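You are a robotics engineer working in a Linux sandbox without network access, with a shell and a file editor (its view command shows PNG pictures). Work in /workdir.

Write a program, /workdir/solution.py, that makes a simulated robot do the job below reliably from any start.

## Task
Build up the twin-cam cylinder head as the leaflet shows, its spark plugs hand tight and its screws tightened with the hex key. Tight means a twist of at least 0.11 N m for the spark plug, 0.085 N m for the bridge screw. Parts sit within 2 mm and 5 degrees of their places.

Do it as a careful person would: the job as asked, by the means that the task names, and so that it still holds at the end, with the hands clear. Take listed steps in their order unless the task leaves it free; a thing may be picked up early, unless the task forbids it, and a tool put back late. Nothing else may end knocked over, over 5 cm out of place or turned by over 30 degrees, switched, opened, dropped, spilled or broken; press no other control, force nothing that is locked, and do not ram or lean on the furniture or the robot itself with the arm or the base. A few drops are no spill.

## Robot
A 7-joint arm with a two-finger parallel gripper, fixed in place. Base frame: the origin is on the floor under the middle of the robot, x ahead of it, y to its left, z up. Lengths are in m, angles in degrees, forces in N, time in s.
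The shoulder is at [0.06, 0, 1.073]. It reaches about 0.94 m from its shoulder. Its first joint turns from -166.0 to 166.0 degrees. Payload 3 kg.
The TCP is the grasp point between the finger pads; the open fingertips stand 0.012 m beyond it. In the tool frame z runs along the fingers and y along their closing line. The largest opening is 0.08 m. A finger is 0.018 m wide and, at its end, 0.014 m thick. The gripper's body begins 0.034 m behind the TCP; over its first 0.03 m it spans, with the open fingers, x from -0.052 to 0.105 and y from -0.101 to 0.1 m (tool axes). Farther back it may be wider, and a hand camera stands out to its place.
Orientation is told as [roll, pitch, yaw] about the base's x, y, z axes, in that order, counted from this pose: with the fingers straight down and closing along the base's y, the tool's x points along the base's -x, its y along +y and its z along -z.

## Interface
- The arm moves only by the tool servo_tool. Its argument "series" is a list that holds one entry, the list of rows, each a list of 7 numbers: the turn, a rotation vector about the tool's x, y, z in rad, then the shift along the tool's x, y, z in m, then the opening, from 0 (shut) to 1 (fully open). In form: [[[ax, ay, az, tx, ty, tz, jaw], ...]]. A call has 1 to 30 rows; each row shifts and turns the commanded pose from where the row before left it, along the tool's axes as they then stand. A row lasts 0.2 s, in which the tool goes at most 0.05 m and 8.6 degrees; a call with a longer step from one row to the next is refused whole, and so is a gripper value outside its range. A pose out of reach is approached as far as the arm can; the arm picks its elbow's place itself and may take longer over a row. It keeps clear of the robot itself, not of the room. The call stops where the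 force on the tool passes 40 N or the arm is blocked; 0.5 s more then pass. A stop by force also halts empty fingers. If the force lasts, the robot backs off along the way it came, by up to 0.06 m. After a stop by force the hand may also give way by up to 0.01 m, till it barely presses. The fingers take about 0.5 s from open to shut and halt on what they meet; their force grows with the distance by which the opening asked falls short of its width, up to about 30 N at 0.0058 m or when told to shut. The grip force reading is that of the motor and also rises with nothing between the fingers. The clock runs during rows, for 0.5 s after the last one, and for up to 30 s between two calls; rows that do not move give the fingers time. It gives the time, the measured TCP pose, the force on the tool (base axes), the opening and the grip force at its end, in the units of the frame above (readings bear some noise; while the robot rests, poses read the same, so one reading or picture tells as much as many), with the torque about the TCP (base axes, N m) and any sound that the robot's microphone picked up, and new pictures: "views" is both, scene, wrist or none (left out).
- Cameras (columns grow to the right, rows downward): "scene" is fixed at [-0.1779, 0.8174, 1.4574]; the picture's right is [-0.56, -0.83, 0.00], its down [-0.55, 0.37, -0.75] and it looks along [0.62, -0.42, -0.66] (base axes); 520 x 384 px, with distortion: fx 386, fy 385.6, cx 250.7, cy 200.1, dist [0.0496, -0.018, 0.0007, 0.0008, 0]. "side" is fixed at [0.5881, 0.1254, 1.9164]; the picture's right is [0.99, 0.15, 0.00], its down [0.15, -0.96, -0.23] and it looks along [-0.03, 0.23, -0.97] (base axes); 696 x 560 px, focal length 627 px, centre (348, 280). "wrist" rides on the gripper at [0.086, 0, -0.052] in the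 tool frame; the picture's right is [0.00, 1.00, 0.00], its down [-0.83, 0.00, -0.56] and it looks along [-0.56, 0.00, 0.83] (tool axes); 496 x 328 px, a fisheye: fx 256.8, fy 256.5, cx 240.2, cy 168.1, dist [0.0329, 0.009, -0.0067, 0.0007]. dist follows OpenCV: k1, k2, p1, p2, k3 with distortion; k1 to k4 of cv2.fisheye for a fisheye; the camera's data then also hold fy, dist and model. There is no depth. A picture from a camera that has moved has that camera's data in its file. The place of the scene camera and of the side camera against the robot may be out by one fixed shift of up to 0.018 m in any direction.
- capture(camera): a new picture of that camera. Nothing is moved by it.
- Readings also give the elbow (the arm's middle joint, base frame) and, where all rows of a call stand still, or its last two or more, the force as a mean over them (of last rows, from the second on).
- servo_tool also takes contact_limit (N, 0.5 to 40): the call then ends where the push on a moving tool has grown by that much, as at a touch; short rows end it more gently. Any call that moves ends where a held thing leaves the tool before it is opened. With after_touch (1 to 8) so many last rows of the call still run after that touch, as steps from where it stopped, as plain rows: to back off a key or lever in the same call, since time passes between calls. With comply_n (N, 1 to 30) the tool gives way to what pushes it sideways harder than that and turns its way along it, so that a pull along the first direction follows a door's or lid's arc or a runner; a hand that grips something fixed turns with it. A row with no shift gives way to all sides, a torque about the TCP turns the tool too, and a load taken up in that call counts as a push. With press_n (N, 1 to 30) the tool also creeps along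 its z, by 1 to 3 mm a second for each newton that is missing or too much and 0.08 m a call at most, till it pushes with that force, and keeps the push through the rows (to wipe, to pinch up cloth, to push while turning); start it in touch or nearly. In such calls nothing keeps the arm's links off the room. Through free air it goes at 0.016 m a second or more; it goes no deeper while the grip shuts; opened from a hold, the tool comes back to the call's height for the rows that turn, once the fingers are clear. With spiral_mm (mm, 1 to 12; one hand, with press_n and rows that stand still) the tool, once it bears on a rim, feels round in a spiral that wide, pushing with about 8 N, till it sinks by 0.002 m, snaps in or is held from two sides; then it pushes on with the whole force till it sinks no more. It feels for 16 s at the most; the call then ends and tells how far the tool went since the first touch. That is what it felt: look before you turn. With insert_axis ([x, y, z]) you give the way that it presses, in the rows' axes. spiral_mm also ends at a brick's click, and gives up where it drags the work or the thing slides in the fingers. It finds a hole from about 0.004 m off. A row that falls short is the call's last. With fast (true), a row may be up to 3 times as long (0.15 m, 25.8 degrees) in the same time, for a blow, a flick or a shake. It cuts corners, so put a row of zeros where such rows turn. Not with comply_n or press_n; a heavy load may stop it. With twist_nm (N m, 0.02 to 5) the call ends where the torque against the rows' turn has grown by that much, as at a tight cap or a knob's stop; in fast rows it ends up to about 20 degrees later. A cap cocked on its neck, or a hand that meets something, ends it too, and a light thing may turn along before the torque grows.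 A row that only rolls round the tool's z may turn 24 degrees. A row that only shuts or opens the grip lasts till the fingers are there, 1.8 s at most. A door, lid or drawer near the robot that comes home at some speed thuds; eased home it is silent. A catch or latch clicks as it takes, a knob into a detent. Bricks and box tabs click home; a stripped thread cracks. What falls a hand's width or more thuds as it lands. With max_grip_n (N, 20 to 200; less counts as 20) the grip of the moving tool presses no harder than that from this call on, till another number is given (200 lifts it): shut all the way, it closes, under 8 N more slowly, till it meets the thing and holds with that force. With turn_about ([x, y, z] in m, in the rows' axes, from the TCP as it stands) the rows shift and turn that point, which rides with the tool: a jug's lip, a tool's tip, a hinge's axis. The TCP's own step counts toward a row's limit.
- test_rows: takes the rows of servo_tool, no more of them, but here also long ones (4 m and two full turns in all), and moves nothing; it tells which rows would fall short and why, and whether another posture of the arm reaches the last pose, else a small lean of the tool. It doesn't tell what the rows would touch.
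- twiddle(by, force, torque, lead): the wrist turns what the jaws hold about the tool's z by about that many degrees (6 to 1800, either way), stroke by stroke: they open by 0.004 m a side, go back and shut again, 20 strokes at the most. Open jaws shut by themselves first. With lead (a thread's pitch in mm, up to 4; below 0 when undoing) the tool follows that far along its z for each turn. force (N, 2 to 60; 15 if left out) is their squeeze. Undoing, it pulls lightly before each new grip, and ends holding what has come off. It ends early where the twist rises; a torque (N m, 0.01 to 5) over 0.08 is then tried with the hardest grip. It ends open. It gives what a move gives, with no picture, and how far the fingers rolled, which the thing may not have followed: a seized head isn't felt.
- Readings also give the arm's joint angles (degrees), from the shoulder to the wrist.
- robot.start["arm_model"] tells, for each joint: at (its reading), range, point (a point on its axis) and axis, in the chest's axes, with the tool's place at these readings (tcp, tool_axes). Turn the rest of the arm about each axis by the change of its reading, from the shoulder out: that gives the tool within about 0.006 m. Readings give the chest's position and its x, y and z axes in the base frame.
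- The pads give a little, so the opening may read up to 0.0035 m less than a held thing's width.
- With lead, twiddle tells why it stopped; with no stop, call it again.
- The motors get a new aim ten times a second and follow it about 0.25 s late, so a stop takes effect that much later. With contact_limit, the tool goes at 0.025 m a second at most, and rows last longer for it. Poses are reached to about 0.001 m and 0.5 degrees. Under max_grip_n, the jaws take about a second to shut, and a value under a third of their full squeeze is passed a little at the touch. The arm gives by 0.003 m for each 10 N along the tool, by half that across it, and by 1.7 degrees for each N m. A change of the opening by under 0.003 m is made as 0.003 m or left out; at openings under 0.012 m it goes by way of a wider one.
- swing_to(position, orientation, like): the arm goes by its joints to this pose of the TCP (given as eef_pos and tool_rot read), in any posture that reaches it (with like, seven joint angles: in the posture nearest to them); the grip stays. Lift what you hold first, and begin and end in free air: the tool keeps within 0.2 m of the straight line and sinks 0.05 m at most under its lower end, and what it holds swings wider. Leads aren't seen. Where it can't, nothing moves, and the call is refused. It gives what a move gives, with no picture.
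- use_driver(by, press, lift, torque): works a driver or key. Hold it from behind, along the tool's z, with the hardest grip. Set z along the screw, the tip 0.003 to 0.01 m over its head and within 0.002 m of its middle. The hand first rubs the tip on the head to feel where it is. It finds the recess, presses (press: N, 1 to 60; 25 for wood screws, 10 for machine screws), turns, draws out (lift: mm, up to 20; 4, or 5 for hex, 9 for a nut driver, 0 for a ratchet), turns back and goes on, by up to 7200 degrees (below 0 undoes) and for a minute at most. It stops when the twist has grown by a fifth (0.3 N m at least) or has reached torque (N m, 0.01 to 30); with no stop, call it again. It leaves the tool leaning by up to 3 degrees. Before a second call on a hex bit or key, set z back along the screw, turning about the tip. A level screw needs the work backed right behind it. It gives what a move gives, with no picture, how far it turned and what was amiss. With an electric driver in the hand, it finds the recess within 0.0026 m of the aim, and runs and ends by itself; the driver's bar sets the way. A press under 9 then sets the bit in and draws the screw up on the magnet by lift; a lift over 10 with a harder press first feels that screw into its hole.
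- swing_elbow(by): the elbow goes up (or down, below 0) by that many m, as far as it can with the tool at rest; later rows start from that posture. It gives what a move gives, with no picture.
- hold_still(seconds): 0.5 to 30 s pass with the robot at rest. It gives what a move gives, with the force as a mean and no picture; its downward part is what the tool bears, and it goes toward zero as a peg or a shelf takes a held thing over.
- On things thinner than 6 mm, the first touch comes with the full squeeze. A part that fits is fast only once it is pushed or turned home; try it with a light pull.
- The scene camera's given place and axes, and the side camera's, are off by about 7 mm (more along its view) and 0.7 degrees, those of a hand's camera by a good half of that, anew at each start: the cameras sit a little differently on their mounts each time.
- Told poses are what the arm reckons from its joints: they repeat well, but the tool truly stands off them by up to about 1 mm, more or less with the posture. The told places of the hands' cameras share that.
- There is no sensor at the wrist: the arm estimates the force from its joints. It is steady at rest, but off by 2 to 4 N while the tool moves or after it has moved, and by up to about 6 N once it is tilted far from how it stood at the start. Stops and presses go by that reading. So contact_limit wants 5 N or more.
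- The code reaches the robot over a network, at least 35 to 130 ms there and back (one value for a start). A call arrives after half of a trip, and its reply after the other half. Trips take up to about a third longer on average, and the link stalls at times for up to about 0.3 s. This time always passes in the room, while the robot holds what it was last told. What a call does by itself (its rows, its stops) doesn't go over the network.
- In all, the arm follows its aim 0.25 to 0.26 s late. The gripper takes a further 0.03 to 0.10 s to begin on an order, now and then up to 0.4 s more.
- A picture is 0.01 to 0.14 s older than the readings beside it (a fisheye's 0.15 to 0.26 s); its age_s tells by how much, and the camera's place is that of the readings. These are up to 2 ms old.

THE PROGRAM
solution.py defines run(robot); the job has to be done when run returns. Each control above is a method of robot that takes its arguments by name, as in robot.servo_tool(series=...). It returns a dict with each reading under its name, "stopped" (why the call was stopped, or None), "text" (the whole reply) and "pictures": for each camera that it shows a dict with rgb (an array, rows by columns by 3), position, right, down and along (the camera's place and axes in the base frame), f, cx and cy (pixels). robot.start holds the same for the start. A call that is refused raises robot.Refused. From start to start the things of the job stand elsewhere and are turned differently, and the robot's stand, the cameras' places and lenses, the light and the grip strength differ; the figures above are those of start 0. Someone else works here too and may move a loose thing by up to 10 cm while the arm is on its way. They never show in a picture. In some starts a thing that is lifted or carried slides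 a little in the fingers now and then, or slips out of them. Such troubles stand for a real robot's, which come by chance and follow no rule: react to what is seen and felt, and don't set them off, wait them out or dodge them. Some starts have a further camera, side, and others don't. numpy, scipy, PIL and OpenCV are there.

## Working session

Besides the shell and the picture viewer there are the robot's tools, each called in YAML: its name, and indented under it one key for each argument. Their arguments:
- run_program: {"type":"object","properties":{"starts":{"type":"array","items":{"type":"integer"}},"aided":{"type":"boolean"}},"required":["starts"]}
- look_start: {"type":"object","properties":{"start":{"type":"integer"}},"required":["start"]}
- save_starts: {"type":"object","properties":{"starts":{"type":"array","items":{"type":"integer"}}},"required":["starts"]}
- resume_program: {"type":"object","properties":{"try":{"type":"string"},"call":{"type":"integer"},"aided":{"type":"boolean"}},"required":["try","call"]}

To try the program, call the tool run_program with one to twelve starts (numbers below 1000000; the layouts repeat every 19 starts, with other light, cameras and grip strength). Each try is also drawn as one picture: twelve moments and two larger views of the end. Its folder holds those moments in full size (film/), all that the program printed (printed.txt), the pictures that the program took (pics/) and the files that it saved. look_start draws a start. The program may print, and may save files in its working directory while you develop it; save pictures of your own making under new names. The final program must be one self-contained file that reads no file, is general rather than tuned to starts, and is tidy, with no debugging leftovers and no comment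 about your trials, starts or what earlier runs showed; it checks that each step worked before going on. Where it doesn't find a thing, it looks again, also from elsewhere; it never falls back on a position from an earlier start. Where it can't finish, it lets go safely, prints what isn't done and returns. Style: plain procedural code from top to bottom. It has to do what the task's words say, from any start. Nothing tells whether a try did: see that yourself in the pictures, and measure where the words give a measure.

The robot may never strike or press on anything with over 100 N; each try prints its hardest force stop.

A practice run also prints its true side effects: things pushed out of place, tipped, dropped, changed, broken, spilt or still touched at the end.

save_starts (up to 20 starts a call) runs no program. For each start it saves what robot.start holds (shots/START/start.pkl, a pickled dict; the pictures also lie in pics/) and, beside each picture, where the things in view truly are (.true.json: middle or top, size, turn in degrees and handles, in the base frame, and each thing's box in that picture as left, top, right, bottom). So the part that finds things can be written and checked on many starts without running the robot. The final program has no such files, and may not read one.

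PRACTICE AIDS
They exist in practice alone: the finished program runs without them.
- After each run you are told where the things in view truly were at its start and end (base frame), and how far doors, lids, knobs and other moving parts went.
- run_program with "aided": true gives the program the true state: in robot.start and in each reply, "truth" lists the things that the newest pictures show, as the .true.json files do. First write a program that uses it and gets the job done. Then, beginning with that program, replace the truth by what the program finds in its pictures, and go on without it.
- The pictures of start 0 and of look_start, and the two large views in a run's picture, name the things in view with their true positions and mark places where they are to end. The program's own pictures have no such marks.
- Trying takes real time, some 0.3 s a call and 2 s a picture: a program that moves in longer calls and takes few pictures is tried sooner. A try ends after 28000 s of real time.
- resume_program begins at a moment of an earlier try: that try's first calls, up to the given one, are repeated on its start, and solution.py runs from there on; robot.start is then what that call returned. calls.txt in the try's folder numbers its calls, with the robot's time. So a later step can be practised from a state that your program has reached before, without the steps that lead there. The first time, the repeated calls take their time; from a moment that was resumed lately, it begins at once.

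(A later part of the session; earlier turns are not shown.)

```bash
cd /workdir && cat src/30_edges* src/35_shapes* src/40_head* src/45_find*
```

```text
# ---------------------------------------------------------------- fitting outlines to pictures
# A mark is a row of nine numbers: a point of an outline, the outline's direction there, and the
# change of colour that is to be expected from its left side to its right side.

LIGHTER = np.full(3, 3 ** -0.5)
WARMER = unit([1, 0.2, -1.2])


def line_marks(a, b, change, n):
    a, b = np.array(a, float), np.array(b, float)
    points = a + ((np.arange(n) + 0.5) / n)[:, None] * (b - a)
    return np.hstack([points, np.tile(unit(b - a), (n, 1)), np.tile(change, (n, 1))])


def ring_marks(centre, r, change, n):
    """Marks round a level circle; the change is from inside to outside."""
    a = np.linspace(0, 2 * np.pi, n, endpoint=False)
    out = np.stack([np.cos(a), np.sin(a), 0 * a], 1)
    return np.hstack([centre + r * out, np.cross(Z, out), np.tile(change, (n, 1))])


def rectangle_marks(centre, half_x, half_y, change, step):
    """Marks round a level rectangle; the change is from inside to outside."""
    corners = centre + np.array([[-1, -1, 0], [1, -1, 0], [1, 1, 0], [-1, 1, 0]]) * [half_x, half_y, 0]
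    return np.vstack([line_marks(a, b, change, max(3, int(np.linalg.norm(b - a) / step)))
                      for a, b in zip(corners, np.roll(corners, -1, 0))])


def find_edges(cam, marks, pose, reach):
    """Look across each mark for its edge. Gives the pixels found, their normals, which marks show, and which were found."""
    at = project(cam, apply(pose, marks[:, :3]))
    along = unit(project(cam, apply(pose, marks[:, :3] + 1e-4 * marks[:, 3:6])) - at)
    across = np.stack([-along[:, 1], along[:, 0]], 1)
    steps = np.arange(-reach - 2, reach + 2.01, 0.25)
    profile = sample(cam['rgb'], at[:, None] + steps[None, :, None] * across[:, None])
    slope = 4 * gaussian_filter1d((profile * marks[:, None, 6:]).sum(2), 2.5, axis=1, order=1)[:, 7:-7]
    steps, every = steps[7:-7], np.arange(len(at))
    peaks = (slope[:, 1:-1] >= slope[:, :-2]) & (slope[:, 1:-1] >= slope[:, 2:])
    best = (slope[:, 1:-1] * peaks * np.exp(-0.5 * (steps[1:-1] / reach) ** 2)).argmax(1) + 1
    before, top, after = slope[every, best - 1], slope[every, best], slope[every, best + 1]
    offset = steps[best] + 0.125 * np.clip((before - after) / np.minimum(before - 2 * top + after, -1e-6), -2, 2)
    shows = sample(cam['clear'], at[None])[0] > 0.99
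    return at + offset[:, None] * across, across, shows, shows & peaks[every, best - 1] & (top > 4)


def fit_pose(cams, outline, pose, slack, reaches=(6, 4, 2.5, 2), axes=None):
    """Move a pose so that the outline lies on edges in the pictures.

    outline(eye) gives the marks as seen from a point in the thing's own frame. slack tells how far the
    pose may be out: three shifts (m) and three turns (degrees) along the axes, about their origin.
    Gives the pose, and the share of the marks in view that lie on an edge.
    """
    axes = shift(pose[:3, 3]) if axes is None else axes
    scale = np.concatenate([slack[:3], np.radians(slack[3:])])
    local, x, share = inverse(axes) @ pose, np.zeros(6), 0.0
    for reach in reaches:
        seen, shown = [], 0
        for cam in cams:
            marks = outline(apply(inverse(pose), cam['pose'][:3, 3]))
            pixels, across, shows, found = find_edges(cam, marks, pose, reach)
            seen.append((cam, marks[found, :3], pixels[found], across[found]))
            shown += shows.sum()

        def misses(x):
            moved = axes @ nudge(x * scale) @ local
            return np.concatenate([((project(c, apply(moved, p)) - q) * n).sum(1) for c, p, q, n in seen])

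        if len(misses(x)) < 8:
            return pose, 0.0
        for _ in range(5):
            miss = misses(x)
            slope = np.stack([(misses(x + 1e-3 * e) - miss) / 1e-3 for e in np.eye(6)], 1)
            weighted = slope.T / (1 + (miss / (0.25 * reach)) ** 2)
            x = x - np.linalg.solve(weighted @ slope + np.eye(6), weighted @ miss + x)
        pose = axes @ nudge(x * scale) @ local
        share = (np.abs(misses(x)) < 0.9).sum() / max(shown, 1)
    return pose, share


def edge_strength(cam, marks, poses):
    """For each pose and mark, how plainly the picture shows that edge there, from 0 to 1."""
    at, ahead = (project(cam, points @ poses[:, :3, :3].transpose(0, 2, 1) + poses[:, None, :3, 3])
                 for points in (marks[:, :3], marks[:, :3] + 1e-4 * marks[:, 3:6]))
    across = 1.5 * unit(ahead - at)[..., ::-1] * [-1, 1]
    soft = cv2.GaussianBlur(cam['rgb'], (0, 0), 1)
    change = ((sample(soft, at + across) - sample(soft, at - across)) * marks[:, 6:]).sum(2)
    return np.clip(change / 35, 0, 1) * sample(cam['clear'], at)


def best_shift(cam, marks, pose, reach):
    """The shift in pixels that brings the marks onto the strongest edges."""
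    at = project(cam, apply(pose, marks[:, :3]))
    along = unit(project(cam, apply(pose, marks[:, :3] + 1e-4 * marks[:, 3:6])) - at)
    across = 2 * np.stack([-along[:, 1], along[:, 0]], 1)
    soft = cv2.GaussianBlur(cam['rgb'], (0, 0), 1.2)
    shifts = grid(reach, reach, 1)[..., :2].reshape(-1, 1, 2)
    change = ((sample(soft, at + across + shifts) - sample(soft, at - across + shifts)) * marks[:, 6:]).sum(2)
    return shifts[(np.clip(change, -50, 50) * sample(cam['clear'], at + shifts)).sum(1).argmax(), 0]


# ---------------------------------------------------------------- the shapes of things
# A shape is a list of convex solids, given in mm in the thing's own frame.

WOOD, BLACK, STEEL, WHITE, BLUE, RED, BROWN, GREEN, FLOOR, MIRROR = range(10)
COLOURS = np.array([[62, 46, 25], [8, 8, 8], [45, 45, 45], [90, 88, 82], [12, 28, 62], [62, 12, 12], [42, 26, 15], [12, 32, 16], [35, 25, 22], [30, 24, 15]])


def solid(corners, colour):
    """A convex solid: its corners, its planes, and points along its edges with the two normals that meet there."""
    corners = np.array(corners, float) / 1000
    hull = ConvexHull(corners)
    edges = []
    for face, neighbours in enumerate(hull.neighbors):
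        for k, other in enumerate(neighbours):
            first, second = hull.equations[[face, other], :3]
            if other > face and first @ second < 0.9999:
                a, b = corners[np.delete(hull.simplices[face], k)]
                n = int(np.clip(np.linalg.norm(b - a) / 0.002, 1, 30))
                edges += [[*(a + (i + 0.5) / n * (b - a)), *unit(b - a), *first, *second] for i in range(n)]
    return dict(corners=corners, planes=np.unique(hull.equations.round(6), axis=0), edges=np.array(edges), colour=colour)


def box(low, high, colour):
    return solid([(x, y, z) for x in (low[0], high[0]) for y in (low[1], high[1]) for z in (low[2], high[2])], colour)


def circle(r, sides=20):
    a = np.linspace(0, 2 * np.pi, sides, endpoint=False)
    return r * np.stack([np.cos(a), np.sin(a)], 1)


def post(low, high, r, colour, at=(0, 0), top_r=None):
    """A cylinder or cone along z."""
    return solid([(*(p + at), z) for z, size in ((low, r), (high, top_r or r)) for p in circle(size)], colour)


def bar(low, high, section, colour):
    """A prism along x."""
    return solid([(x, *p) for x in (low, high) for p in section], colour)


def lobe(middle, toward):
    nose = 15 * np.array([np.sin(np.radians(toward)), np.cos(np.radians(toward))])
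    return bar(middle - 6.2, middle + 6.2, [*circle(12), *(circle(5, 12) + nose)], STEEL)


def camshaft(colour, hub, timing):
    return ([bar(-78, -8.3, circle(8.8), BLACK), bar(-8.3, 8.3, circle(9), colour), bar(8.3, 78, circle(8.8), BLACK),
             bar(78, 99.3, circle(11), STEEL), bar(-101, -78, circle(11), STEEL), bar(-106.5, -100, circle(14), STEEL),
             bar(-112, -106.5, circle(25.5), BLACK), bar(-112 - hub, -112, circle(20), colour)]
            + [lobe(x, timing * np.sign(x)) for x in (-59.5, -24.5, 24.5, 59.5)])


def tappet(r):
    return [post(0, 24, r, MIRROR), post(11, 13.3, r + 0.03, BLACK)]


def bridge():
    """A bar on three feet, with the half-round bearings between them."""
    feet = [[(-72, 0), (-54.3, 0), (-52, 7), (-72, 7)], [(-72, 7), (-52, 7), (-47, 11), (-72, 11)],
            [(-31.7, 0), (0, 0), (0, 7), (-34, 7)], [(-34, 7), (0, 7), (0, 11), (-39, 11)]]
    return ([box((-9, -72, 11), (9, 72, 18), MIRROR)]
            + [bar(-9, 9, np.array(foot) * [side, 1], MIRROR) for foot in feet for side in (-1, 1)]
            + [post(-0.1, 18.1, r, BLACK, (0, y)) for y, r in ((-64, 2.9), (-19, 3.5), (19, 3.5), (64, 2.9))])


OCTAGON = np.array([(y * a, z * b) for y, z in ((8.2, 6), (4.6, 9.7)) for a in (-1, 1) for b in (-1, 1)])
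SHAPES = {
    'plug': [post(0, 12.8, 6.6, BLACK), post(12.8, 21.7, 8.9, STEEL), post(21.7, 32.6, 10.3, STEEL),
             post(32.6, 67.7, 6, WHITE), post(67.7, 75.8, 2.5, STEEL)],
    'large tappet': tappet(15),
    'small tappet': tappet(13) + [post(23, 24.1, 9.75, BLACK)],
    'inlet cam': camshaft(BLUE, 14, -44),
    'exhaust cam': camshaft(RED, 1.5, 44),
    'bridge': bridge(),
    'screw': [post(0, 24.8, 2.75, BLACK), post(24.8, 30.6, 4.8, BLACK)],
    'key': [solid([(x * a, *(p * size)) for x, size in ((33.2, 1), (36.7, 0.6)) for a in (-1, 1) for p in OCTAGON], RED),
            post(-24.5, -9, 4.5, RED, top_r=8), post(-102, -24.5, 2.6, BLACK), box((-5, -4, 9), (5, 4, 9.8), BLACK)],
    'stand': [box((-35, -35, 0), (35, 35, 40), BROWN)],
    'block': [box((-115, -30, 0), (115, 30, 20), BROWN)]
             + [post(19, 20.1, r, BLACK, (x, 0)) for x, r in ((-95, 3.2), (-65, 3.2), (-35, 3.2), (-5, 3.2), (40, 7), (90, 7))],
    'rack': [box((-100, -70, 0), (100, 70, 8), BROWN)]
            + [bar(x - 6.5, x + 6.5, [(y, 0), (y, 20.5), (y + 15 * a, 35.5), (y + 18 * a, 34), (y + 18 * a, 0)], BROWN)
               for x in (-88, 88) for y in (-40, 40) for a in (-1, 1)],
    'leaflet': [bar(-210, 210, [(2, 0), (0, 3), (166, 249), (168, 246)], WHITE)],
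    'head': [box((-121, -96, -82), (121, 96, -73), GREEN), box((-94, -67, -73), (94, 67, -16), STEEL), box((-97.5, -72, -16), (97.5, 72, 0), STEEL)]
            + [part for a in (-1, 1) for b in (-1, 1) for part in (
                post(-73, -66, 6.5, STEEL, (109 * a, 84 * b)), post(22, 31, 3.5, STEEL, (88 * a, 19 * b)),
                box((79 * a, 0, 0), (97.5 * a, 72 * b, 22.5), STEEL), box((8 * a, 66 * b, -59), (76 * a, 77 * b, -21), STEEL),
                box((11 * a, 77 * b, -43), (17 * a, 88 * b, -37), STEEL), box((67 * a, 77 * b, -43), (73 * a, 88 * b, -37), STEEL))],
}
TIP = -0.102 * Z        # the key's tip, in its own frame


def corners_of(kind):
    return np.vstack([part['corners'] for part in SHAPES[kind]])


def size_of(kind):
    return np.ptp(corners_of(kind), axis=0).max()


def middle_of(kind, pose):
    return apply(pose, (corners_of(kind).min(0) + corners_of(kind).max(0)) / 2)


def cast(shape, origins, ways, up=None):
    """For each ray, how far it goes till it meets the shape (infinity if it does not), and the colour there.

    Polished steel mirrors the bench, but not on faces that are turned up.
    """
    far = np.full(np.broadcast(origins, ways).shape[:-1], np.inf)
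    colour = np.full(far.shape, WOOD)
    for part in shape:
        normals, offsets = part['planes'][:, :3], part['planes'][:, 3]
        facing = ways @ normals.T + 1e-12
        meets = -(origins @ normals.T + offsets) / facing
        entries = np.where(facing < 0, meets, -np.inf)
        entry = entries.max(-1)
        nearer = (entry < np.where(facing > 0, meets, np.inf).min(-1)) & (entry < far) & (entry > 0)
        far[nearer], colour[nearer] = entry[nearer], part['colour']
        if part['colour'] == MIRROR and up is not None:
            colour[nearer & ((normals @ up)[entries.argmax(-1)] > 0.13)] = STEEL
    return far, colour


def outline_of(shape, eye, up=Z, others=()):
    """Marks along the edges at which the colour changes, as seen from a point in the shape's frame.

    Others are further shapes, with their poses in that frame, which may hide it or stand behind it.
    """
    edges = np.vstack([part['edges'] for part in shape])
    sight = edges[:, :3] - eye
    first, second = (edges[:, 6:9] * sight).sum(1), (edges[:, 9:] * sight).sum(1)
    sharp = (edges[:, 6:9] * edges[:, 9:]).sum(1) < 0.8
    keep = (first * second < 0) | (sharp & (first < 0))
    edges, sight = edges[keep], sight[keep]
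    side = 0.0004 * unit(np.cross(sight, edges[:, 3:6]))
    ways = unit(np.stack([sight, sight - side, sight + side]))
    far, colour = cast(shape, eye, ways, up)
    own = np.isfinite(far[1:]).any(0)
    for other, pose in others:
        depth, tint = cast(other, apply(inverse(pose), eye), ways @ pose[:3, :3], up @ pose[:3, :3])
        far, colour = np.minimum(far, depth), np.where(depth < far, tint, colour)
    faint = (colour[1] == colour[2]) | np.isin(colour[1:], (WOOD, MIRROR)).all(0)
    keep = (far[0] > np.linalg.norm(sight, axis=1) - 0.0005) & own & ~faint
    return np.hstack([edges[:, :6], unit(COLOURS[colour[2]] - COLOURS[colour[1]])])[keep]


def surface_of(kind):
    return np.vstack([part['edges'][::2, :3] for part in SHAPES[kind]] + [corners_of(kind)])


def covered(cam, kind, pose, margin, colours=()):
    """Where a picture shows a thing, with a margin in pixels. Its parts in these colours are left out."""
    cover = np.zeros(cam['rgb'].shape[:2], np.uint8)
    for part in SHAPES[kind]:
        points = apply(pose, np.vstack([part['corners'], part['edges'][:, :3]]))
        points = points[angle(points - cam['pose'][:3, 3], cam['pose'][:3, 2]) < 80]
        if len(points) and part['colour'] not in colours:
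            cv2.fillConvexPoly(cover, cv2.convexHull(project(cam, points).round().astype(np.int32)), 1)
    return cv2.dilate(cover, np.ones((2 * margin + 1,) * 2, np.uint8)) > 0


def outline_among(thing, pose):
    """The outline of a thing in a pose, among the things near it, as a function of the eye's place."""
    others = [(SHAPES[other['kind']], inverse(pose) @ other['pose']) for other in things
              if other is not thing and other is not arm['load'] and np.linalg.norm(other['pose'][:3, 3] - pose[:3, 3])
              < 0.08 + (size_of(other['kind']) + size_of(thing['kind'])) / 2]
    return lambda eye: outline_of(SHAPES[thing['kind']], eye, pose[2, :3], others)
# ---------------------------------------------------------------- the head and the hand's camera
# The head's frame: the origin is in the middle of its deck, x runs along the camshafts, away from
# their gears, and y toward the inlet side.

DECK = 0.082            # the deck's height over the bench
WALL = 0.0225           # the height of the bearing walls, and of the camshafts' axes, over the deck
WALL_X, CAM_Y, SCREW_Y, DOWEL_Y, PLUG_X = 0.088, 0.043, 0.064, 0.019, 0.042
BORE_X = (-0.0595, -0.0245, 0.0245, 0.0595)


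def head_marks():
    marks = [ring_marks(np.array([x, side * CAM_Y, -0.0007]), r, LIGHTER, 24)
             for x in BORE_X for side, r in ((1, 0.0154), (-1, 0.0134))]
    for side in (-1, 1):
        marks.append(ring_marks(np.array([side * PLUG_X, 0, -0.0007]), 0.0072, LIGHTER, 24))
        marks.append(rectangle_marks(np.array([0, side * 0.0625, 0]), 0.0065, 0.0052,
                                     unit([1, 0.4, 0] if side > 0 else [0, 0.7, 0.7]), 0.002))
        marks += [ring_marks(np.array([side * WALL_X, y, WALL - 0.0003]), 0.003, LIGHTER, 12) for y in (-SCREW_Y, SCREW_Y)]
    return np.vstack(marks)


def pad_marks(opening):
    """Where the dark pads meet the white fingers, in the tool's frame."""
    marks = []
    for side in (-1, 1):
        y = side * (opening / 2 + PAD[0])
        marks.append(line_marks((0.009, y, -0.004), (0.009, y, 0.007), side * LIGHTER, 10))
        y = side * (opening / 2 + PAD[1])
        marks.append(line_marks((-0.007, y, PAD[2]), (0.008, y, PAD[2]), side * LIGHTER, 10))
        y = side * opening / 2
        marks.append(line_marks((0.009, y + side * 0.001, PAD[3]), (0.009, y + side * 0.008, PAD[3]), -side * LIGHTER, 6))
    return np.vstack(marks)


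PAD = [0.0092, 0.0085, -0.0058, 0.0091]


def mount_camera(cam):
    """Put a picture of the hand's camera in its true place, and mask out the hand."""
    cam['tool'] = cam['told'] @ inverse(room['told mount'])
    cam['pose'] = cam['tool'] @ room['mount']
    clear = np.zeros(cam['rgb'].shape[:2], np.uint8)
    clear[4:-4, 4:-4] = 1
    half = cam['opening'] / 2
    for side in (-1, 1):
        for lump in ([(-0.0005, -0.006), (-0.0005, 0.012), (0.015, 0.012), (0.016, -0.006)],
                     [(0.008, -0.006), (0.016, -0.006), (0.028, -0.022), (0.028, -0.04), (0, -0.04), (0.008, -0.02)]):
            points = [(x, side * (half + y), z) for y, z in lump for x in (-0.0095, 0.0095)]
            cv2.fillConvexPoly(clear, cv2.convexHull(project(cam, apply(cam['tool'], points)).astype(np.int32)), 0)
    rim = [(-0.02, y, -0.033) for y in np.linspace(-0.11, 0.11, 23)] + [(0.03, y, -0.033) for y in (0.11, 0, -0.11)]
    cv2.fillPoly(clear, [project(cam, apply(cam['tool'], rim)).astype(np.int32)], 0)
    cam['clear'] = cv2.erode(clear, np.ones((3, 3), np.uint8)).astype(np.float32)
    return cam


def look():
    """A picture from the hand's camera, with the arm at rest. Empty fingers are opened, and a load is masked out."""
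    rows = 2
    if not arm['load'] and arm['jaw'] < 1 and headroom(relief(0.004), arm['pose'][None], fingers(0.08))[0] > 0.002:
        arm['jaw'], rows = 1.0, 4
    cam = camera(send(still(rows), views='wrist')['pictures']['wrist'])
    cam.update(told=cam['pose'], opening=arm['opening'], reading=arm['pose'])
    mount_camera(cam)
    if arm['load']:
        cam['clear'][covered(cam, arm['load']['kind'], cam['tool'] @ arm['held'], 4)] = 0
    return cam


def spot_green_plate(cam):
    """Where a picture shows the head's green base plate, or None."""
    r, g, b = cv2.GaussianBlur(cam['rgb'], (0, 0), 0.8).transpose(2, 0, 1)
    pixels = np.argwhere((g > 1.25 * r) & (g > 1.1 * b) & (g > 20))[:, ::-1]
    points = on_level(cam, pixels, room['bench'] + 0.005)
    points = points[(radius(points) < 1.0) & (radius(points) > 0.25), :2]
    if len(points) < 60:
        return None
    points = points[np.linalg.norm(points - np.median(points, 0), axis=1) < 0.25]
    return np.array([*cv2.minEnclosingCircle(points.astype(np.float32))[0], room['bench'] + DECK]) if len(points) > 50 else None


def match_deck(cam, guess):
    """The head's rough pose from the pattern of its bores, and how well that pattern matches."""
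    patch = grid(0.074, 0.07, 0.002)
    pattern = np.ones(patch.shape[:2], np.float32)
    for x, y, r, shade in ([(x, CAM_Y, 0.0155, 0.5) for x in BORE_X] + [(x, -CAM_Y, 0.0135, 0.5) for x in BORE_X]
                           + [(x, 0, 0.007, 0.1) for x in (-PLUG_X, PLUG_X)]):
        pattern[np.linalg.norm(patch - [x, y, 0], axis=2) < r] = shade
    pattern, grey, best = cv2.GaussianBlur(pattern, (0, 0), 1), cam['rgb'].min(2), (0, None)
    for yaw in range(0, 180, 2):
        area = apply(shift(guess) @ turn(Z, yaw), grid(0.2, 0.2, 0.002))
        match = cv2.matchTemplate(sample(grey, project(cam, area)), pattern, cv2.TM_CCOEFF_NORMED)
        row, column = np.unravel_index(match.argmax(), match.shape)
        if match[row, column] > best[0]:
            best = match[row, column], shift(area[row + len(patch) // 2, column + len(patch[0]) // 2]) @ turn(Z, yaw)
    if best[1] is None:
        return best
    label = grid(0.006, 0.006, 0.002)
    inlet, exhaust = (sample(cam['rgb'], project(cam, apply(best[1], label + [0, y, 0]))).mean((0, 1)) for y in (0.0625, -0.0625))
    return best[0], best[1] @ turn(Z, 0 if (exhaust - inlet) @ WARMER > 0 else 180)


def calibrate(cams):
    """Find the camera's true mount and the head's pose together, from the bores and the finger pads in all pictures."""
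    marks = head_marks()
    mounts = np.array([inverse(cam['reading']) @ cam['told'] for cam in cams])
    room['told mount'] = frame(Rotation.from_matrix(mounts[:, :3, :3]).mean().as_matrix(), mounts[:, :3, 3].mean(0))
    for first in (True, False, False):
        seen, shares = [], []
        for cam in map(mount_camera, cams):
            pads, whole = pad_marks(cam['opening']), dict(cam, clear=np.ones_like(cam['clear']))
            for view, outline, pose, slack in ((cam, marks, room['head'], (0.01, 0.01, 0.01, 1, 1, 2)),
                                               (whole, pads, cam['tool'], (0.008, 0.008, 0.008, 0.1, 0.1, 0.5))):
                if first:
                    middle = apply(pose, outline[:, :3].mean(0))
                    way = rays(view, project(view, middle) + best_shift(view, outline, pose, 32))
                    eye = cam['pose'][:3, 3]
                    pose = shift(eye + way * np.linalg.norm(middle - eye) - middle) @ pose
                pose, share = fit_pose([view], lambda eye: outline, pose, slack, (9, 6, 4, 2.5, 2) if first else (3, 2))
                pixels, across, _, found = find_edges(view, outline, pose, 2)
                if share > 0.4:
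                    seen.append((cam, outline is pads, outline[found, :3], pixels[found], across[found]))
                shares.append(share)

        def misses(x):
            mount, head = room['mount'] @ nudge(x), room['head'] @ nudge([*x[6:9], 0, 0, x[9]])
            parts = [((project(dict(cam, pose=cam['tool'] @ mount), apply(cam['tool'] if on_hand else head, points)) - pixels)
                      * across).sum(1) * (1.5 if on_hand else 1) for cam, on_hand, points, pixels, across in seen]
            return np.concatenate(parts + [x * 50])

        x = least_squares(misses, np.zeros(10), loss='soft_l1', f_scale=0.7, x_scale=0.001).x
        room['mount'], room['head'] = room['mount'] @ nudge(x), room['head'] @ nudge([*x[6:9], 0, 0, x[9]])
    room['bench'] = room['head'][2, 3] - DECK
    return np.median(shares) > 0.5 and np.median(np.abs(misses(np.zeros(10)))) < 0.8



def viewpoint(target, distance, spin=0.0, lean=0.0):
    """The tool pose at which the hand's camera looks at a point from this distance."""
    pose = posture(target, spin, lean)
    return shift(-pose[:3, :3] @ apply(room['mount'], distance * Z)) @ pose


def start_up(robot):
    start = robot.start
    arm.update(robot=robot, model=start['arm_model'], chest=np.array(start['chest position']),
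               jaw=1.0, load=None, failed=[], aim=np.eye(4))
    take_readings(start)
    room.clear()
    things.clear()
    room['bench'] = 0.74
    room['told mount'] = room['mount'] = inverse(arm['pose']) @ camera(start['pictures']['wrist'])['pose']


def glances():
    """Pictures that may show the head: first those of the fixed cameras, then the hand's from all round the robot."""
    for name in ('scene', 'side'):
        if name in arm['robot'].start['pictures']:
            yield camera(arm['robot'].start['pictures'][name])
    for yaw in (0, 45, 90, 135, -45, -90, -135):
        travel(viewpoint(apply(turn(Z, yaw), (0.65, 0, room['bench'])), 0.45, 0, -10), 0.3)
        yield look()


def measure_head(cam):
    """Take pictures from all round the head, and fix its pose and the camera's mount by them."""
    cams, middle = [cam], room['head'][:3, 3]
    for spin in (-100, -30, 45, 120, 195):
        travel(posture(middle + 0.1 * Z, spin), DECK + 0.1)
        cams.append(look())
    for leans in ((25, 15), (-25, -15, -5)):
        views = [viewpoint(middle, 0.2, 0, lean) for lean in leans]
        travel(views[solve_joints(views)[1].argmax()], DECK + 0.1)
        cams.append(look())
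    learn_wood(cams)
    return calibrate(cams)


def find_head():
    bench, mount = room['bench'], room['mount']
    for guess in map(spot_green_plate, glances()):
        if guess is not None:
            travel(viewpoint(guess, 0.32, 0, -10), 0.21)
            cam = look()
            score, room['head'] = match_deck(cam, guess)
            if score > 0.4 and measure_head(cam):
                things.append(dict(kind='head', pose=room['head'], fitted=True))
                return
            room.update(bench=bench, mount=mount)
            del room['head']
    raise Lost('the cylinder head is not to be found')
```

```bash
cd /workdir && cat src/50_survey* src/65_move*
```

```text
# ---------------------------------------------------------------- finding things on the bench

def lying(height, pitch):
    return shift(0, 0, height) @ turn(Y, pitch)


# For each kind, in the order of the search: how many there are, and the ways in which it rests on the bench.
STOCK = {
    'leaflet': (1, [shift(0, 0, 0)]),
    'key': (1, [shift(0, 0, 0.112), shift(0, 0, 0.0082) @ turn(X, 87)]),
    'inlet cam': (1, [shift(0, 0, 0.036), lying(0.018, 4)]),
    'exhaust cam': (1, [shift(0, 0, 0.036), lying(0.018, 4)]),
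    'block': (1, [shift(0, 0, 0)]),
    'rack': (1, [shift(0, 0, 0)]),
    'bridge': (2, [shift(0, 0, 0)]),
    'plug': (2, [lying(0.010, 90) @ shift(0, 0, -0.038)]),
    'large tappet': (4, [shift(0, 0, 0), lying(0.015, 90) @ shift(0, 0, -0.012)]),
    'small tappet': (4, [shift(0, 0, 0), lying(0.013, 90) @ shift(0, 0, -0.012), lying(0.024, 180)]),
    'screw': (4, [lying(0.0043, 84) @ shift(0, 0, -0.0155)]),
    'stand': (1, [shift(0, 0, 0)]),
}
CAMS = 'inlet cam', 'exhaust cam'
TAPPETS = 'large tappet', 'small tappet'
RODS = 'plug', 'screw'
ROUND = TAPPETS + RODS


def hues(rgb):
    """Redness, blueness and brightness, on a log scale."""
    level = np.log(rgb + 2)
    return level[..., 0] - level[..., 1], level[..., 2] - level[..., 1], level.mean(-1)


def learn_wood(cams):
    spots = apply(room['head'], grid(0.5, 0.15, 0.005) - [0, 0.04, DECK])
    red, blue, _ = hues(np.vstack([sample(cam['rgb'], project(cam, spots))[sample(cam['clear'], project(cam, spots)) > 0.99] for cam in cams]))
    yellowish = (blue < -0.2) & (red > 0.05) & (red < 0.5)
    room['wood'] = np.percentile(red[yellowish], 40), np.median(blue[yellowish])


def sort_colours(cam):
    """One layer for each colour, told against the bench's wood; all are zero where the picture does not count."""
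    red, blue, light = hues(cv2.GaussianBlur(cam['rgb'], (0, 0), 0.6))
    red, blue = red - room['wood'][0], blue - room['wood'][1]
    wooden = np.hypot(red, blue) < 0.06
    light = light - (np.clip(np.median(light[wooden]), 4.3, 5.0) if wooden.sum() > 2000 else 4.7)
    grey, lit = blue - red > 0.28, light > -1.3
    label = np.select([red > 0.5, lit & (blue > 0.65), lit & (red < -0.38) & (blue < 0.28), (light < -1.05) | (grey & (light < -0.55)),
                       grey, blue > 0.15, red > 0.07], [RED, BLUE, GREEN, BLACK, STEEL, FLOOR, BROWN], WOOD)
    cam['colours'] = np.eye(len(COLOURS), dtype=np.float32)[label] * cam['clear'][..., None]


def blank_out(cams, thing, spared=(BROWN, GREEN)):
    """Take a thing that is known out of the pictures' colour layers. Bases, on which others may lie, are spared."""
    for cam in cams:
        cam['colours'][covered(cam, thing['kind'], thing['pose'], 1, spared)] = 0


def colour_map(cams, spots):
    """The share of each colour at a grid of points, from the pictures that look most squarely down on them."""
    votes = np.zeros(spots.shape[:2] + (len(COLOURS),), np.float32)
    for cam in cams:
        square = np.clip(-unit(spots - cam['pose'][:3, 3])[..., 2], 0, 1)
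        rows, columns = np.flatnonzero((square > 0.55).any(1)), np.flatnonzero((square > 0.55).any(0))
        if len(rows):
            part = np.s_[rows[0]:rows[-1] + 1, columns[0]:columns[-1] + 1]
            votes[part] += sample(cam['colours'], project(cam, spots[part])) * square[part][..., None] ** 12
    return votes / (votes.sum(2, keepdims=True) + 0.002)


def top_view(kind, rest, step):
    """A resting thing from above, as weights for its colours and for the rim around it, and its mean height."""
    corners = apply(rest, corners_of(kind))
    half = step * np.ceil((np.linalg.norm(corners[:, :2], axis=1).max() + 0.007) / step)
    above = grid(half, half, step) + Z
    far, colour = cast(SHAPES[kind], apply(inverse(rest), above), -rest[2, :3])
    inside = np.isfinite(far)
    if kind == 'leaflet':
        inside &= above[..., 1] < 0.03
    colour[(colour == WHITE) | (colour == MIRROR)] = STEEL
    gap = step * cv2.distanceTransform(np.uint8(~inside), cv2.DIST_L2, 3)
    layers = {c: inside & (colour == c) for c in np.unique(colour[inside])}
    layers['rim'] = (gap > 0.0025) & (gap < 0.007) & ~np.isfinite(far)
    total = sum(layer.sum() ** 0.5 for layer in layers.values())
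    return {c: np.float32(layer / layer.sum() ** 0.5 / total) for c, layer in layers.items()}, np.mean(1 - far[inside])


def likely_poses(cams, kind, zone):
    """Where the pictures look like a thing of this kind, as scores and poses, the best first."""
    found, step = [], 0.0015 if size_of(kind) < 0.1 else 0.003
    for rest in STOCK[kind][1]:
        layers, height = top_view(kind, rest, step)
        spots = apply(zone['pose'], grid(*zone['half'], step) + height * Z)
        shares = colour_map(cams, spots)
        unknown = 1 - shares.sum(2)
        maps = {c: shares[..., c] for c in layers if c != 'rim'}
        maps['rim'] = shares[..., WOOD] + shares[..., GREEN] + (0 if BROWN in maps else shares[..., BROWN] + 0.5 * shares[..., FLOOR])
        size = len(layers['rim'])
        best, best_yaw = np.zeros(unknown.shape), np.zeros(unknown.shape)
        yaws = range(-20, 21, 2) if kind == 'leaflet' else range(0, 360, 10 if size_of(kind) < 0.1 else 4)
        for yaw in [0] if kind in ROUND and abs(rest[2, 2]) > 0.9 else yaws:
            turned = cv2.getRotationMatrix2D((size // 2, size // 2), -yaw, 1)
            score = sum(cv2.filter2D(maps[c] + 0.5 * unknown, -1, cv2.warpAffine(layer, turned, (size, size)))
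                        for c, layer in layers.items())
            best_yaw[score > best] = yaw
            best = np.maximum(best, score)
        for _ in range(STOCK[kind][0] + 3):
            row, column = np.unravel_index(best.argmax(), best.shape)
            found.append((best[row, column], shift(spots[row, column] - height * Z) @ frame(zone['pose'][:3, :3]) @ turn(Z, best_yaw[row, column]) @ rest))
            cv2.circle(best, (int(column), int(row)), 8, 0, -1)
    return sorted(found, key=lambda item: -item[0])


def best_views(cams, kind, pose, n=4):
    """The pictures that show a thing best, without what other things hide."""
    points = apply(pose, corners_of(kind)[::3])[None]
    views = [dict(cam, clear=cam['colours'].sum(2)) for cam in cams]
    worth = [sample(view['clear'], project(view, points)).mean() / np.linalg.norm(view['pose'][:3, 3] - pose[:3, 3]) ** 2 for view in views]
    return [views[i] for i in np.argsort(worth)[::-1][:n] if worth[i] > 0.35 * max(worth)]


def upright(kind, pose):
    """A round thing's pose, turned about its own axis so that its y axis is level."""
    if kind not in ROUND:
        return pose
    down = -pose[2, :3] if abs(pose[2, 2]) < 0.9 else pose[0, :3]
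    return pose @ turn(Z, heading(down))


def refit(views, thing, rise=0.0002, tilt=0.1, reaches=(6, 4, 2.5, 2)):
    """Set a thing's pose by its outline in pictures, and tell how well that fits. Its height and tilt may be out by so much."""
    kind, pose = thing['kind'], thing['pose']
    pose, share = fit_pose(views, outline_among(thing, pose), pose, (0.005, 0.005, rise, tilt, tilt, 5), reaches,
                           shift(middle_of(kind, pose)))
    thing['pose'] = upright(kind, pose)
    return share


def fit_roll(views, thing, rolls):
    """Turn a camshaft about its axis so that its lobes stand as the pictures show them."""
    tries = []
    for roll in rolls:
        pose = thing['pose'] @ turn(X, roll)
        outline = outline_among(thing, pose)

        def lobes(eye):
            marks = outline(eye)
            return marks[(abs(marks[:, 0]) < 0.07) & (np.hypot(marks[:, 1], marks[:, 2]) > 0.0115)]

        tries.append(fit_pose(views, lobes, pose, (1e-4, 1e-4, 1e-4, 8, 0.01, 0.01), (3, 2), pose))
    thing['pose'] = max(tries, key=lambda item: item[1])[0]


def lies_flat(thing):
    """Whether there is bare bench under all of a thing."""
    return headroom(relief(0.001, thing), thing['pose'][None], surface_of(thing['kind'])) > apply(
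        thing['pose'], surface_of(thing['kind']))[:, 2].min() - room['bench'] - 0.001


def gap_under(thing):
    """How far a thing's lowest points are over what lies beneath them; below zero if they are sunk into it."""
    points = apply(thing['pose'], corners_of(thing['kind']))
    above = points[points[:, 2] < points[:, 2].min() + 0.001] + 0.012 * Z
    falls = [cast(SHAPES[other['kind']], apply(inverse(other['pose']), above), -other['pose'][2, :3])[0].min()
             for other in things if other is not thing and other is not arm['load']]
    return min(above[:, 2].min() - room['bench'], *falls) - 0.012


def locate(views, thing):
    """A thing's exact pose from several pictures, and how well its outline fits. What lies on the bare bench has a known height."""
    kind, first = thing['kind'], thing['pose']
    if kind not in GRIPS:
        return refit(views, thing)
    refit(views, thing, 0.003, 4, (9, 6, 4, 2.5))
    if kind in CAMS:
        fit_roll(views, thing, range(0, 360, 20))
    if kind in CAMS or kind == 'key' and first[2, 2] > 0.9:
        return refit(views, thing, 0.001, 3)
    if not lies_flat(thing):
        thing['pose'] = shift(0, 0, -gap_under(thing)) @ thing['pose']
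        return refit(views, thing, 0.0005, 3)
    start, end = (middle_of(kind, pose) * [1, 1, 0] for pose in (first, thing['pose']))
    thing['pose'] = shift(end) @ turn(Z, heading((thing['pose'] @ inverse(first))[:3, 0])) @ shift(-start) @ first
    return refit(views, thing)


def of_kind(kind):
    return [thing for thing in things if thing['kind'] == kind]


def missing():
    return [kind for kind in STOCK if len(of_kind(kind)) < STOCK[kind][0]]


def add_thing(cams, thing):
    things.append(thing)
    blank_out(cams, thing)


def forget(thing):
    things[:] = [other for other in things if other is not thing]


def search(cams, zone):
    """Look through pictures for all that is missing."""
    for cam in cams:
        sort_colours(cam)
    for thing in things:
        if thing is not arm['load']:
            blank_out(cams, thing)
    for kind in missing():
        if kind == 'stand':
            for base in of_kind('block') + of_kind('rack'):
                blank_out(cams, base, ())
        for score, pose in likely_poses(cams, kind, zone):
            if kind not in missing() or score < (0.55 if kind in CAMS else 0.62):
                break
            if any(np.linalg.norm(middle_of(kind, pose) - middle_of(kind, other['pose'])) < 0.01 for other in of_kind(kind)):
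                continue
            thing, views = dict(kind=kind, pose=pose, fitted=False), best_views(cams, kind, pose)
            if len(views) > (kind in GRIPS) and (locate(views, thing) > 0.45 or kind == 'leaflet'):
                add_thing(cams, thing)


def overhead(target, height):
    """An easy tool pose whose camera looks down on a point, as squarely as it can."""
    ways = np.array([(spin, lean) for spin in (0, 180) for lean in (-34, -20, 0, 20, 34, 50)])
    views = [viewpoint(target, height, *way) for way in ways]
    joints, reached = solve_joints(views)
    slant = np.array([angle((view @ room['mount'])[:3, 2], -Z) for view in views])
    return views[np.argmin(slant / 15 + 6 * strain(joints) + abs(ways[:, 0] - spin_of(arm['pose'])) / 300 + 100 * ~reached)]


def survey(rows):
    """Pictures from above of the bench, along rows of (y, height, x's) in the head's frame."""
    cams = []
    for y, height, xs in rows:
        for x in xs:
            spot = apply(room['head'], (x, y, -DECK))
            if radius(spot) < 0.98:
                spot -= unit((spot - SHOULDER) * [1, 1, 0]) * max(0, radius(spot) - 0.85)
                view = overhead(spot, height)
                spare = min(view[2, 3] - room['bench'] - 0.16, headroom(relief(0.02), view[None], hand_points())[0] - 0.03)
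                travel(shift(0, 0, max(0, -spare)) @ view, 0.17)
                cams.append(look())
    return cams


FIRST_ROWS = [(-0.17, 0.27, np.linspace(-0.51, 0.51, 7)), (-0.02, 0.35, (0.42, 0.25, -0.25, -0.42)), (0.12, 0.27, np.linspace(-0.51, 0.51, 7))]
SECOND_ROWS = [(-0.24, 0.22, np.linspace(-0.56, 0.56, 8)), (-0.06, 0.22, np.linspace(-0.56, 0.56, 8)), (0.17, 0.22, np.linspace(-0.56, 0.56, 8))]


# ---------------------------------------------------------------- getting about

def hand_points():
    """Points on the hand and on what it holds, in the tool's frame."""
    load = [apply(arm['held'], surface_of(arm['load']['kind']))] if arm['load'] else []
    return np.vstack([fingers(arm['opening']), PALM] + load)


def raised(poses, joints, levels):
    """These poses, which the arm reaches with these joint angles, at higher levels; drawn in where they would be out of reach."""
    steps = np.maximum(0, levels - poses[:, 2, 3])[:, None] * Z
    wrists = chain(joints)[2][:, 5] - SHOULDER + steps
    steps[:, :2] = -1.1 * unit(wrists[:, :2]) * np.maximum(0, np.linalg.norm(wrists, axis=1) - STRETCH)[:, None]
    return np.array([shift(step) @ pose for step, pose in zip(steps, poses)])


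def route(goal, height):
    """Poses that lead to a goal along the arm's own easy way, at this height over the bench or more, and clear of all that is known."""
    joints = np.linspace(solve_joints([arm['pose']], [arm['joints']])[0][0], solve_joints([goal])[0][0], 150)
    fine = chain(joints)[0]
    fine[0], fine[-1] = arm['pose'], goal
    level = np.maximum(fine[:, 2, 3], room['bench'] + height)
    if things:
        ground, to_map = relief(0.02)
        terrain = np.maximum(ground, 0.015), to_map
        clear = np.minimum(headroom(terrain, fine, hand_points()), arm_headroom(terrain, joints) - 0.025)
        level = maximum_filter1d(np.maximum(level, fine[:, 2, 3] + 0.02 - clear), 15)
    fine = raised(fine, joints, np.minimum(np.maximum.accumulate(level), np.maximum.accumulate(level[::-1])[::-1]))
    poses = [fine[0]]
    for pose in fine:
        off, askew = apart(poses[-1], pose)
        if off > 0.03 or askew > 6.3:
            poses.append(pose)
    return poses + [fine[-1]]


def travel(goal, height=0.0):
    """Go over everything on the bench, and down to a pose. Where the arm's posture is in the way, it swings round high up."""
    try:
        move(*route(goal, height), goal)
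    except Trouble:
        check_grip()
        high = raised(np.array([arm['pose'], goal]), np.array([arm['joints'], *solve_joints([goal])[0]]), room['bench'] + 0.34)
        send(rows_along(high[:1]))
        angles = Rotation.from_matrix((high[1] @ DOWN)[:3, :3]).as_euler('xyz', degrees=True)
        call('swing_to', position=high[1][:3, 3].tolist(), orientation=angles.tolist(), like=solve_joints(high[1:])[0][0].tolist())
        move(high[1], goal)
    check_grip()


def make_room(goal):
    """Raise the elbow if the arm, the way it stands, would come too near something at a goal just below."""
    for needed in (0.02, 0.004):
        if arm_headroom(relief(0.008), solve_joints([goal], [arm['joints']])[0])[0] > needed:
            return
        call('swing_elbow', by=0.2)
    raise Trouble('there is no room for the arm')


def pictures_of(place, distance, n):
    """Pictures of a place from n sides that differ as much as can be, past what the hand holds."""
    views = np.array([viewpoint(place, distance + extra, spin, lean) @ shift(0, 0.07 if arm['load'] else 0, 0)
                      for extra in (0, 0.07) for spin in (-90, 0, 90, 180) for lean in (-20, 0, 20, 35, 50)])
    sights, maps = (views @ room['mount'])[:, :3, 2], surroundings(None)
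    costs = tool_costs(views, np.full(len(views), 0.08), maps) + np.repeat([0, 3], len(views) // 2)
    costs += angle(sights, -Z) / 20 + np.array([abs(spin_of(view) - spin_of(arm['pose'])) for view in views]) / 200
    costs[headroom(maps[13], views, hand_points()) < 0.015] = np.inf
    cams, spread = [], np.full(len(views), 45.0)
    for _ in range(n):
        best = np.argmin(costs - spread / 6)
        if np.isinf(costs[best]):
            raise Trouble('there is no room to look')
        travel(views[best], 0.1)
        cams.append(look())
        spread = np.minimum(spread, angle(sights, sights[best]))
    return cams


def take_stock(rows):
    search(survey(rows), dict(pose=room['head'] @ shift(0, -0.02, -DECK), half=(0.66, 0.32)))


def is_gone(cams, thing):
    """Whether pictures that ought to show a thing's outline do not."""
    outline, pose, seen, shown = outline_among(thing, thing['pose']), thing['pose'], 0, 0
    for cam in cams:
        marks = outline(apply(inverse(pose), cam['pose'][:3, 3]))
        if len(marks):
            seen += edge_strength(cam, marks, pose[None]).sum()
            shown += sample(cam['clear'], project(cam, apply(pose, marks[None, :, :3]))).sum()
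    return shown > 30 and seen < 0.2 * shown


def look_round(place):
    """Look afresh at the bench round a place: forget what has gone from there, and search for all that is missing."""
    place = np.array([*place[:2], room['bench']])
    cams = pictures_of(place, 0.24, 3)
    for thing in things[:]:
        if (not thing['fitted'] and thing is not arm['load'] and thing['kind'] != 'leaflet'
                and np.linalg.norm((thing['pose'][:3, 3] - place)[:2]) < 0.18 and is_gone(cams, thing)):
            forget(thing)
    search(cams, dict(pose=shift(place), half=(0.24, 0.24)))


def find_again(thing):
    """A thing is not where it was thought to be: look for it near there."""
    forget(thing)
    look_round(middle_of(thing['kind'], thing['pose']))


def loose(kind):
    """The things of a kind that are not fitted. If none is known, the whole bench is searched."""
    for rows in (FIRST_ROWS, SECOND_ROWS, None):
        found = [thing for thing in of_kind(kind) if not thing['fitted']]
        if found:
            return found
        if rows is None:
            raise Lost('no %s is to be found' % kind)
        take_stock(rows)
```

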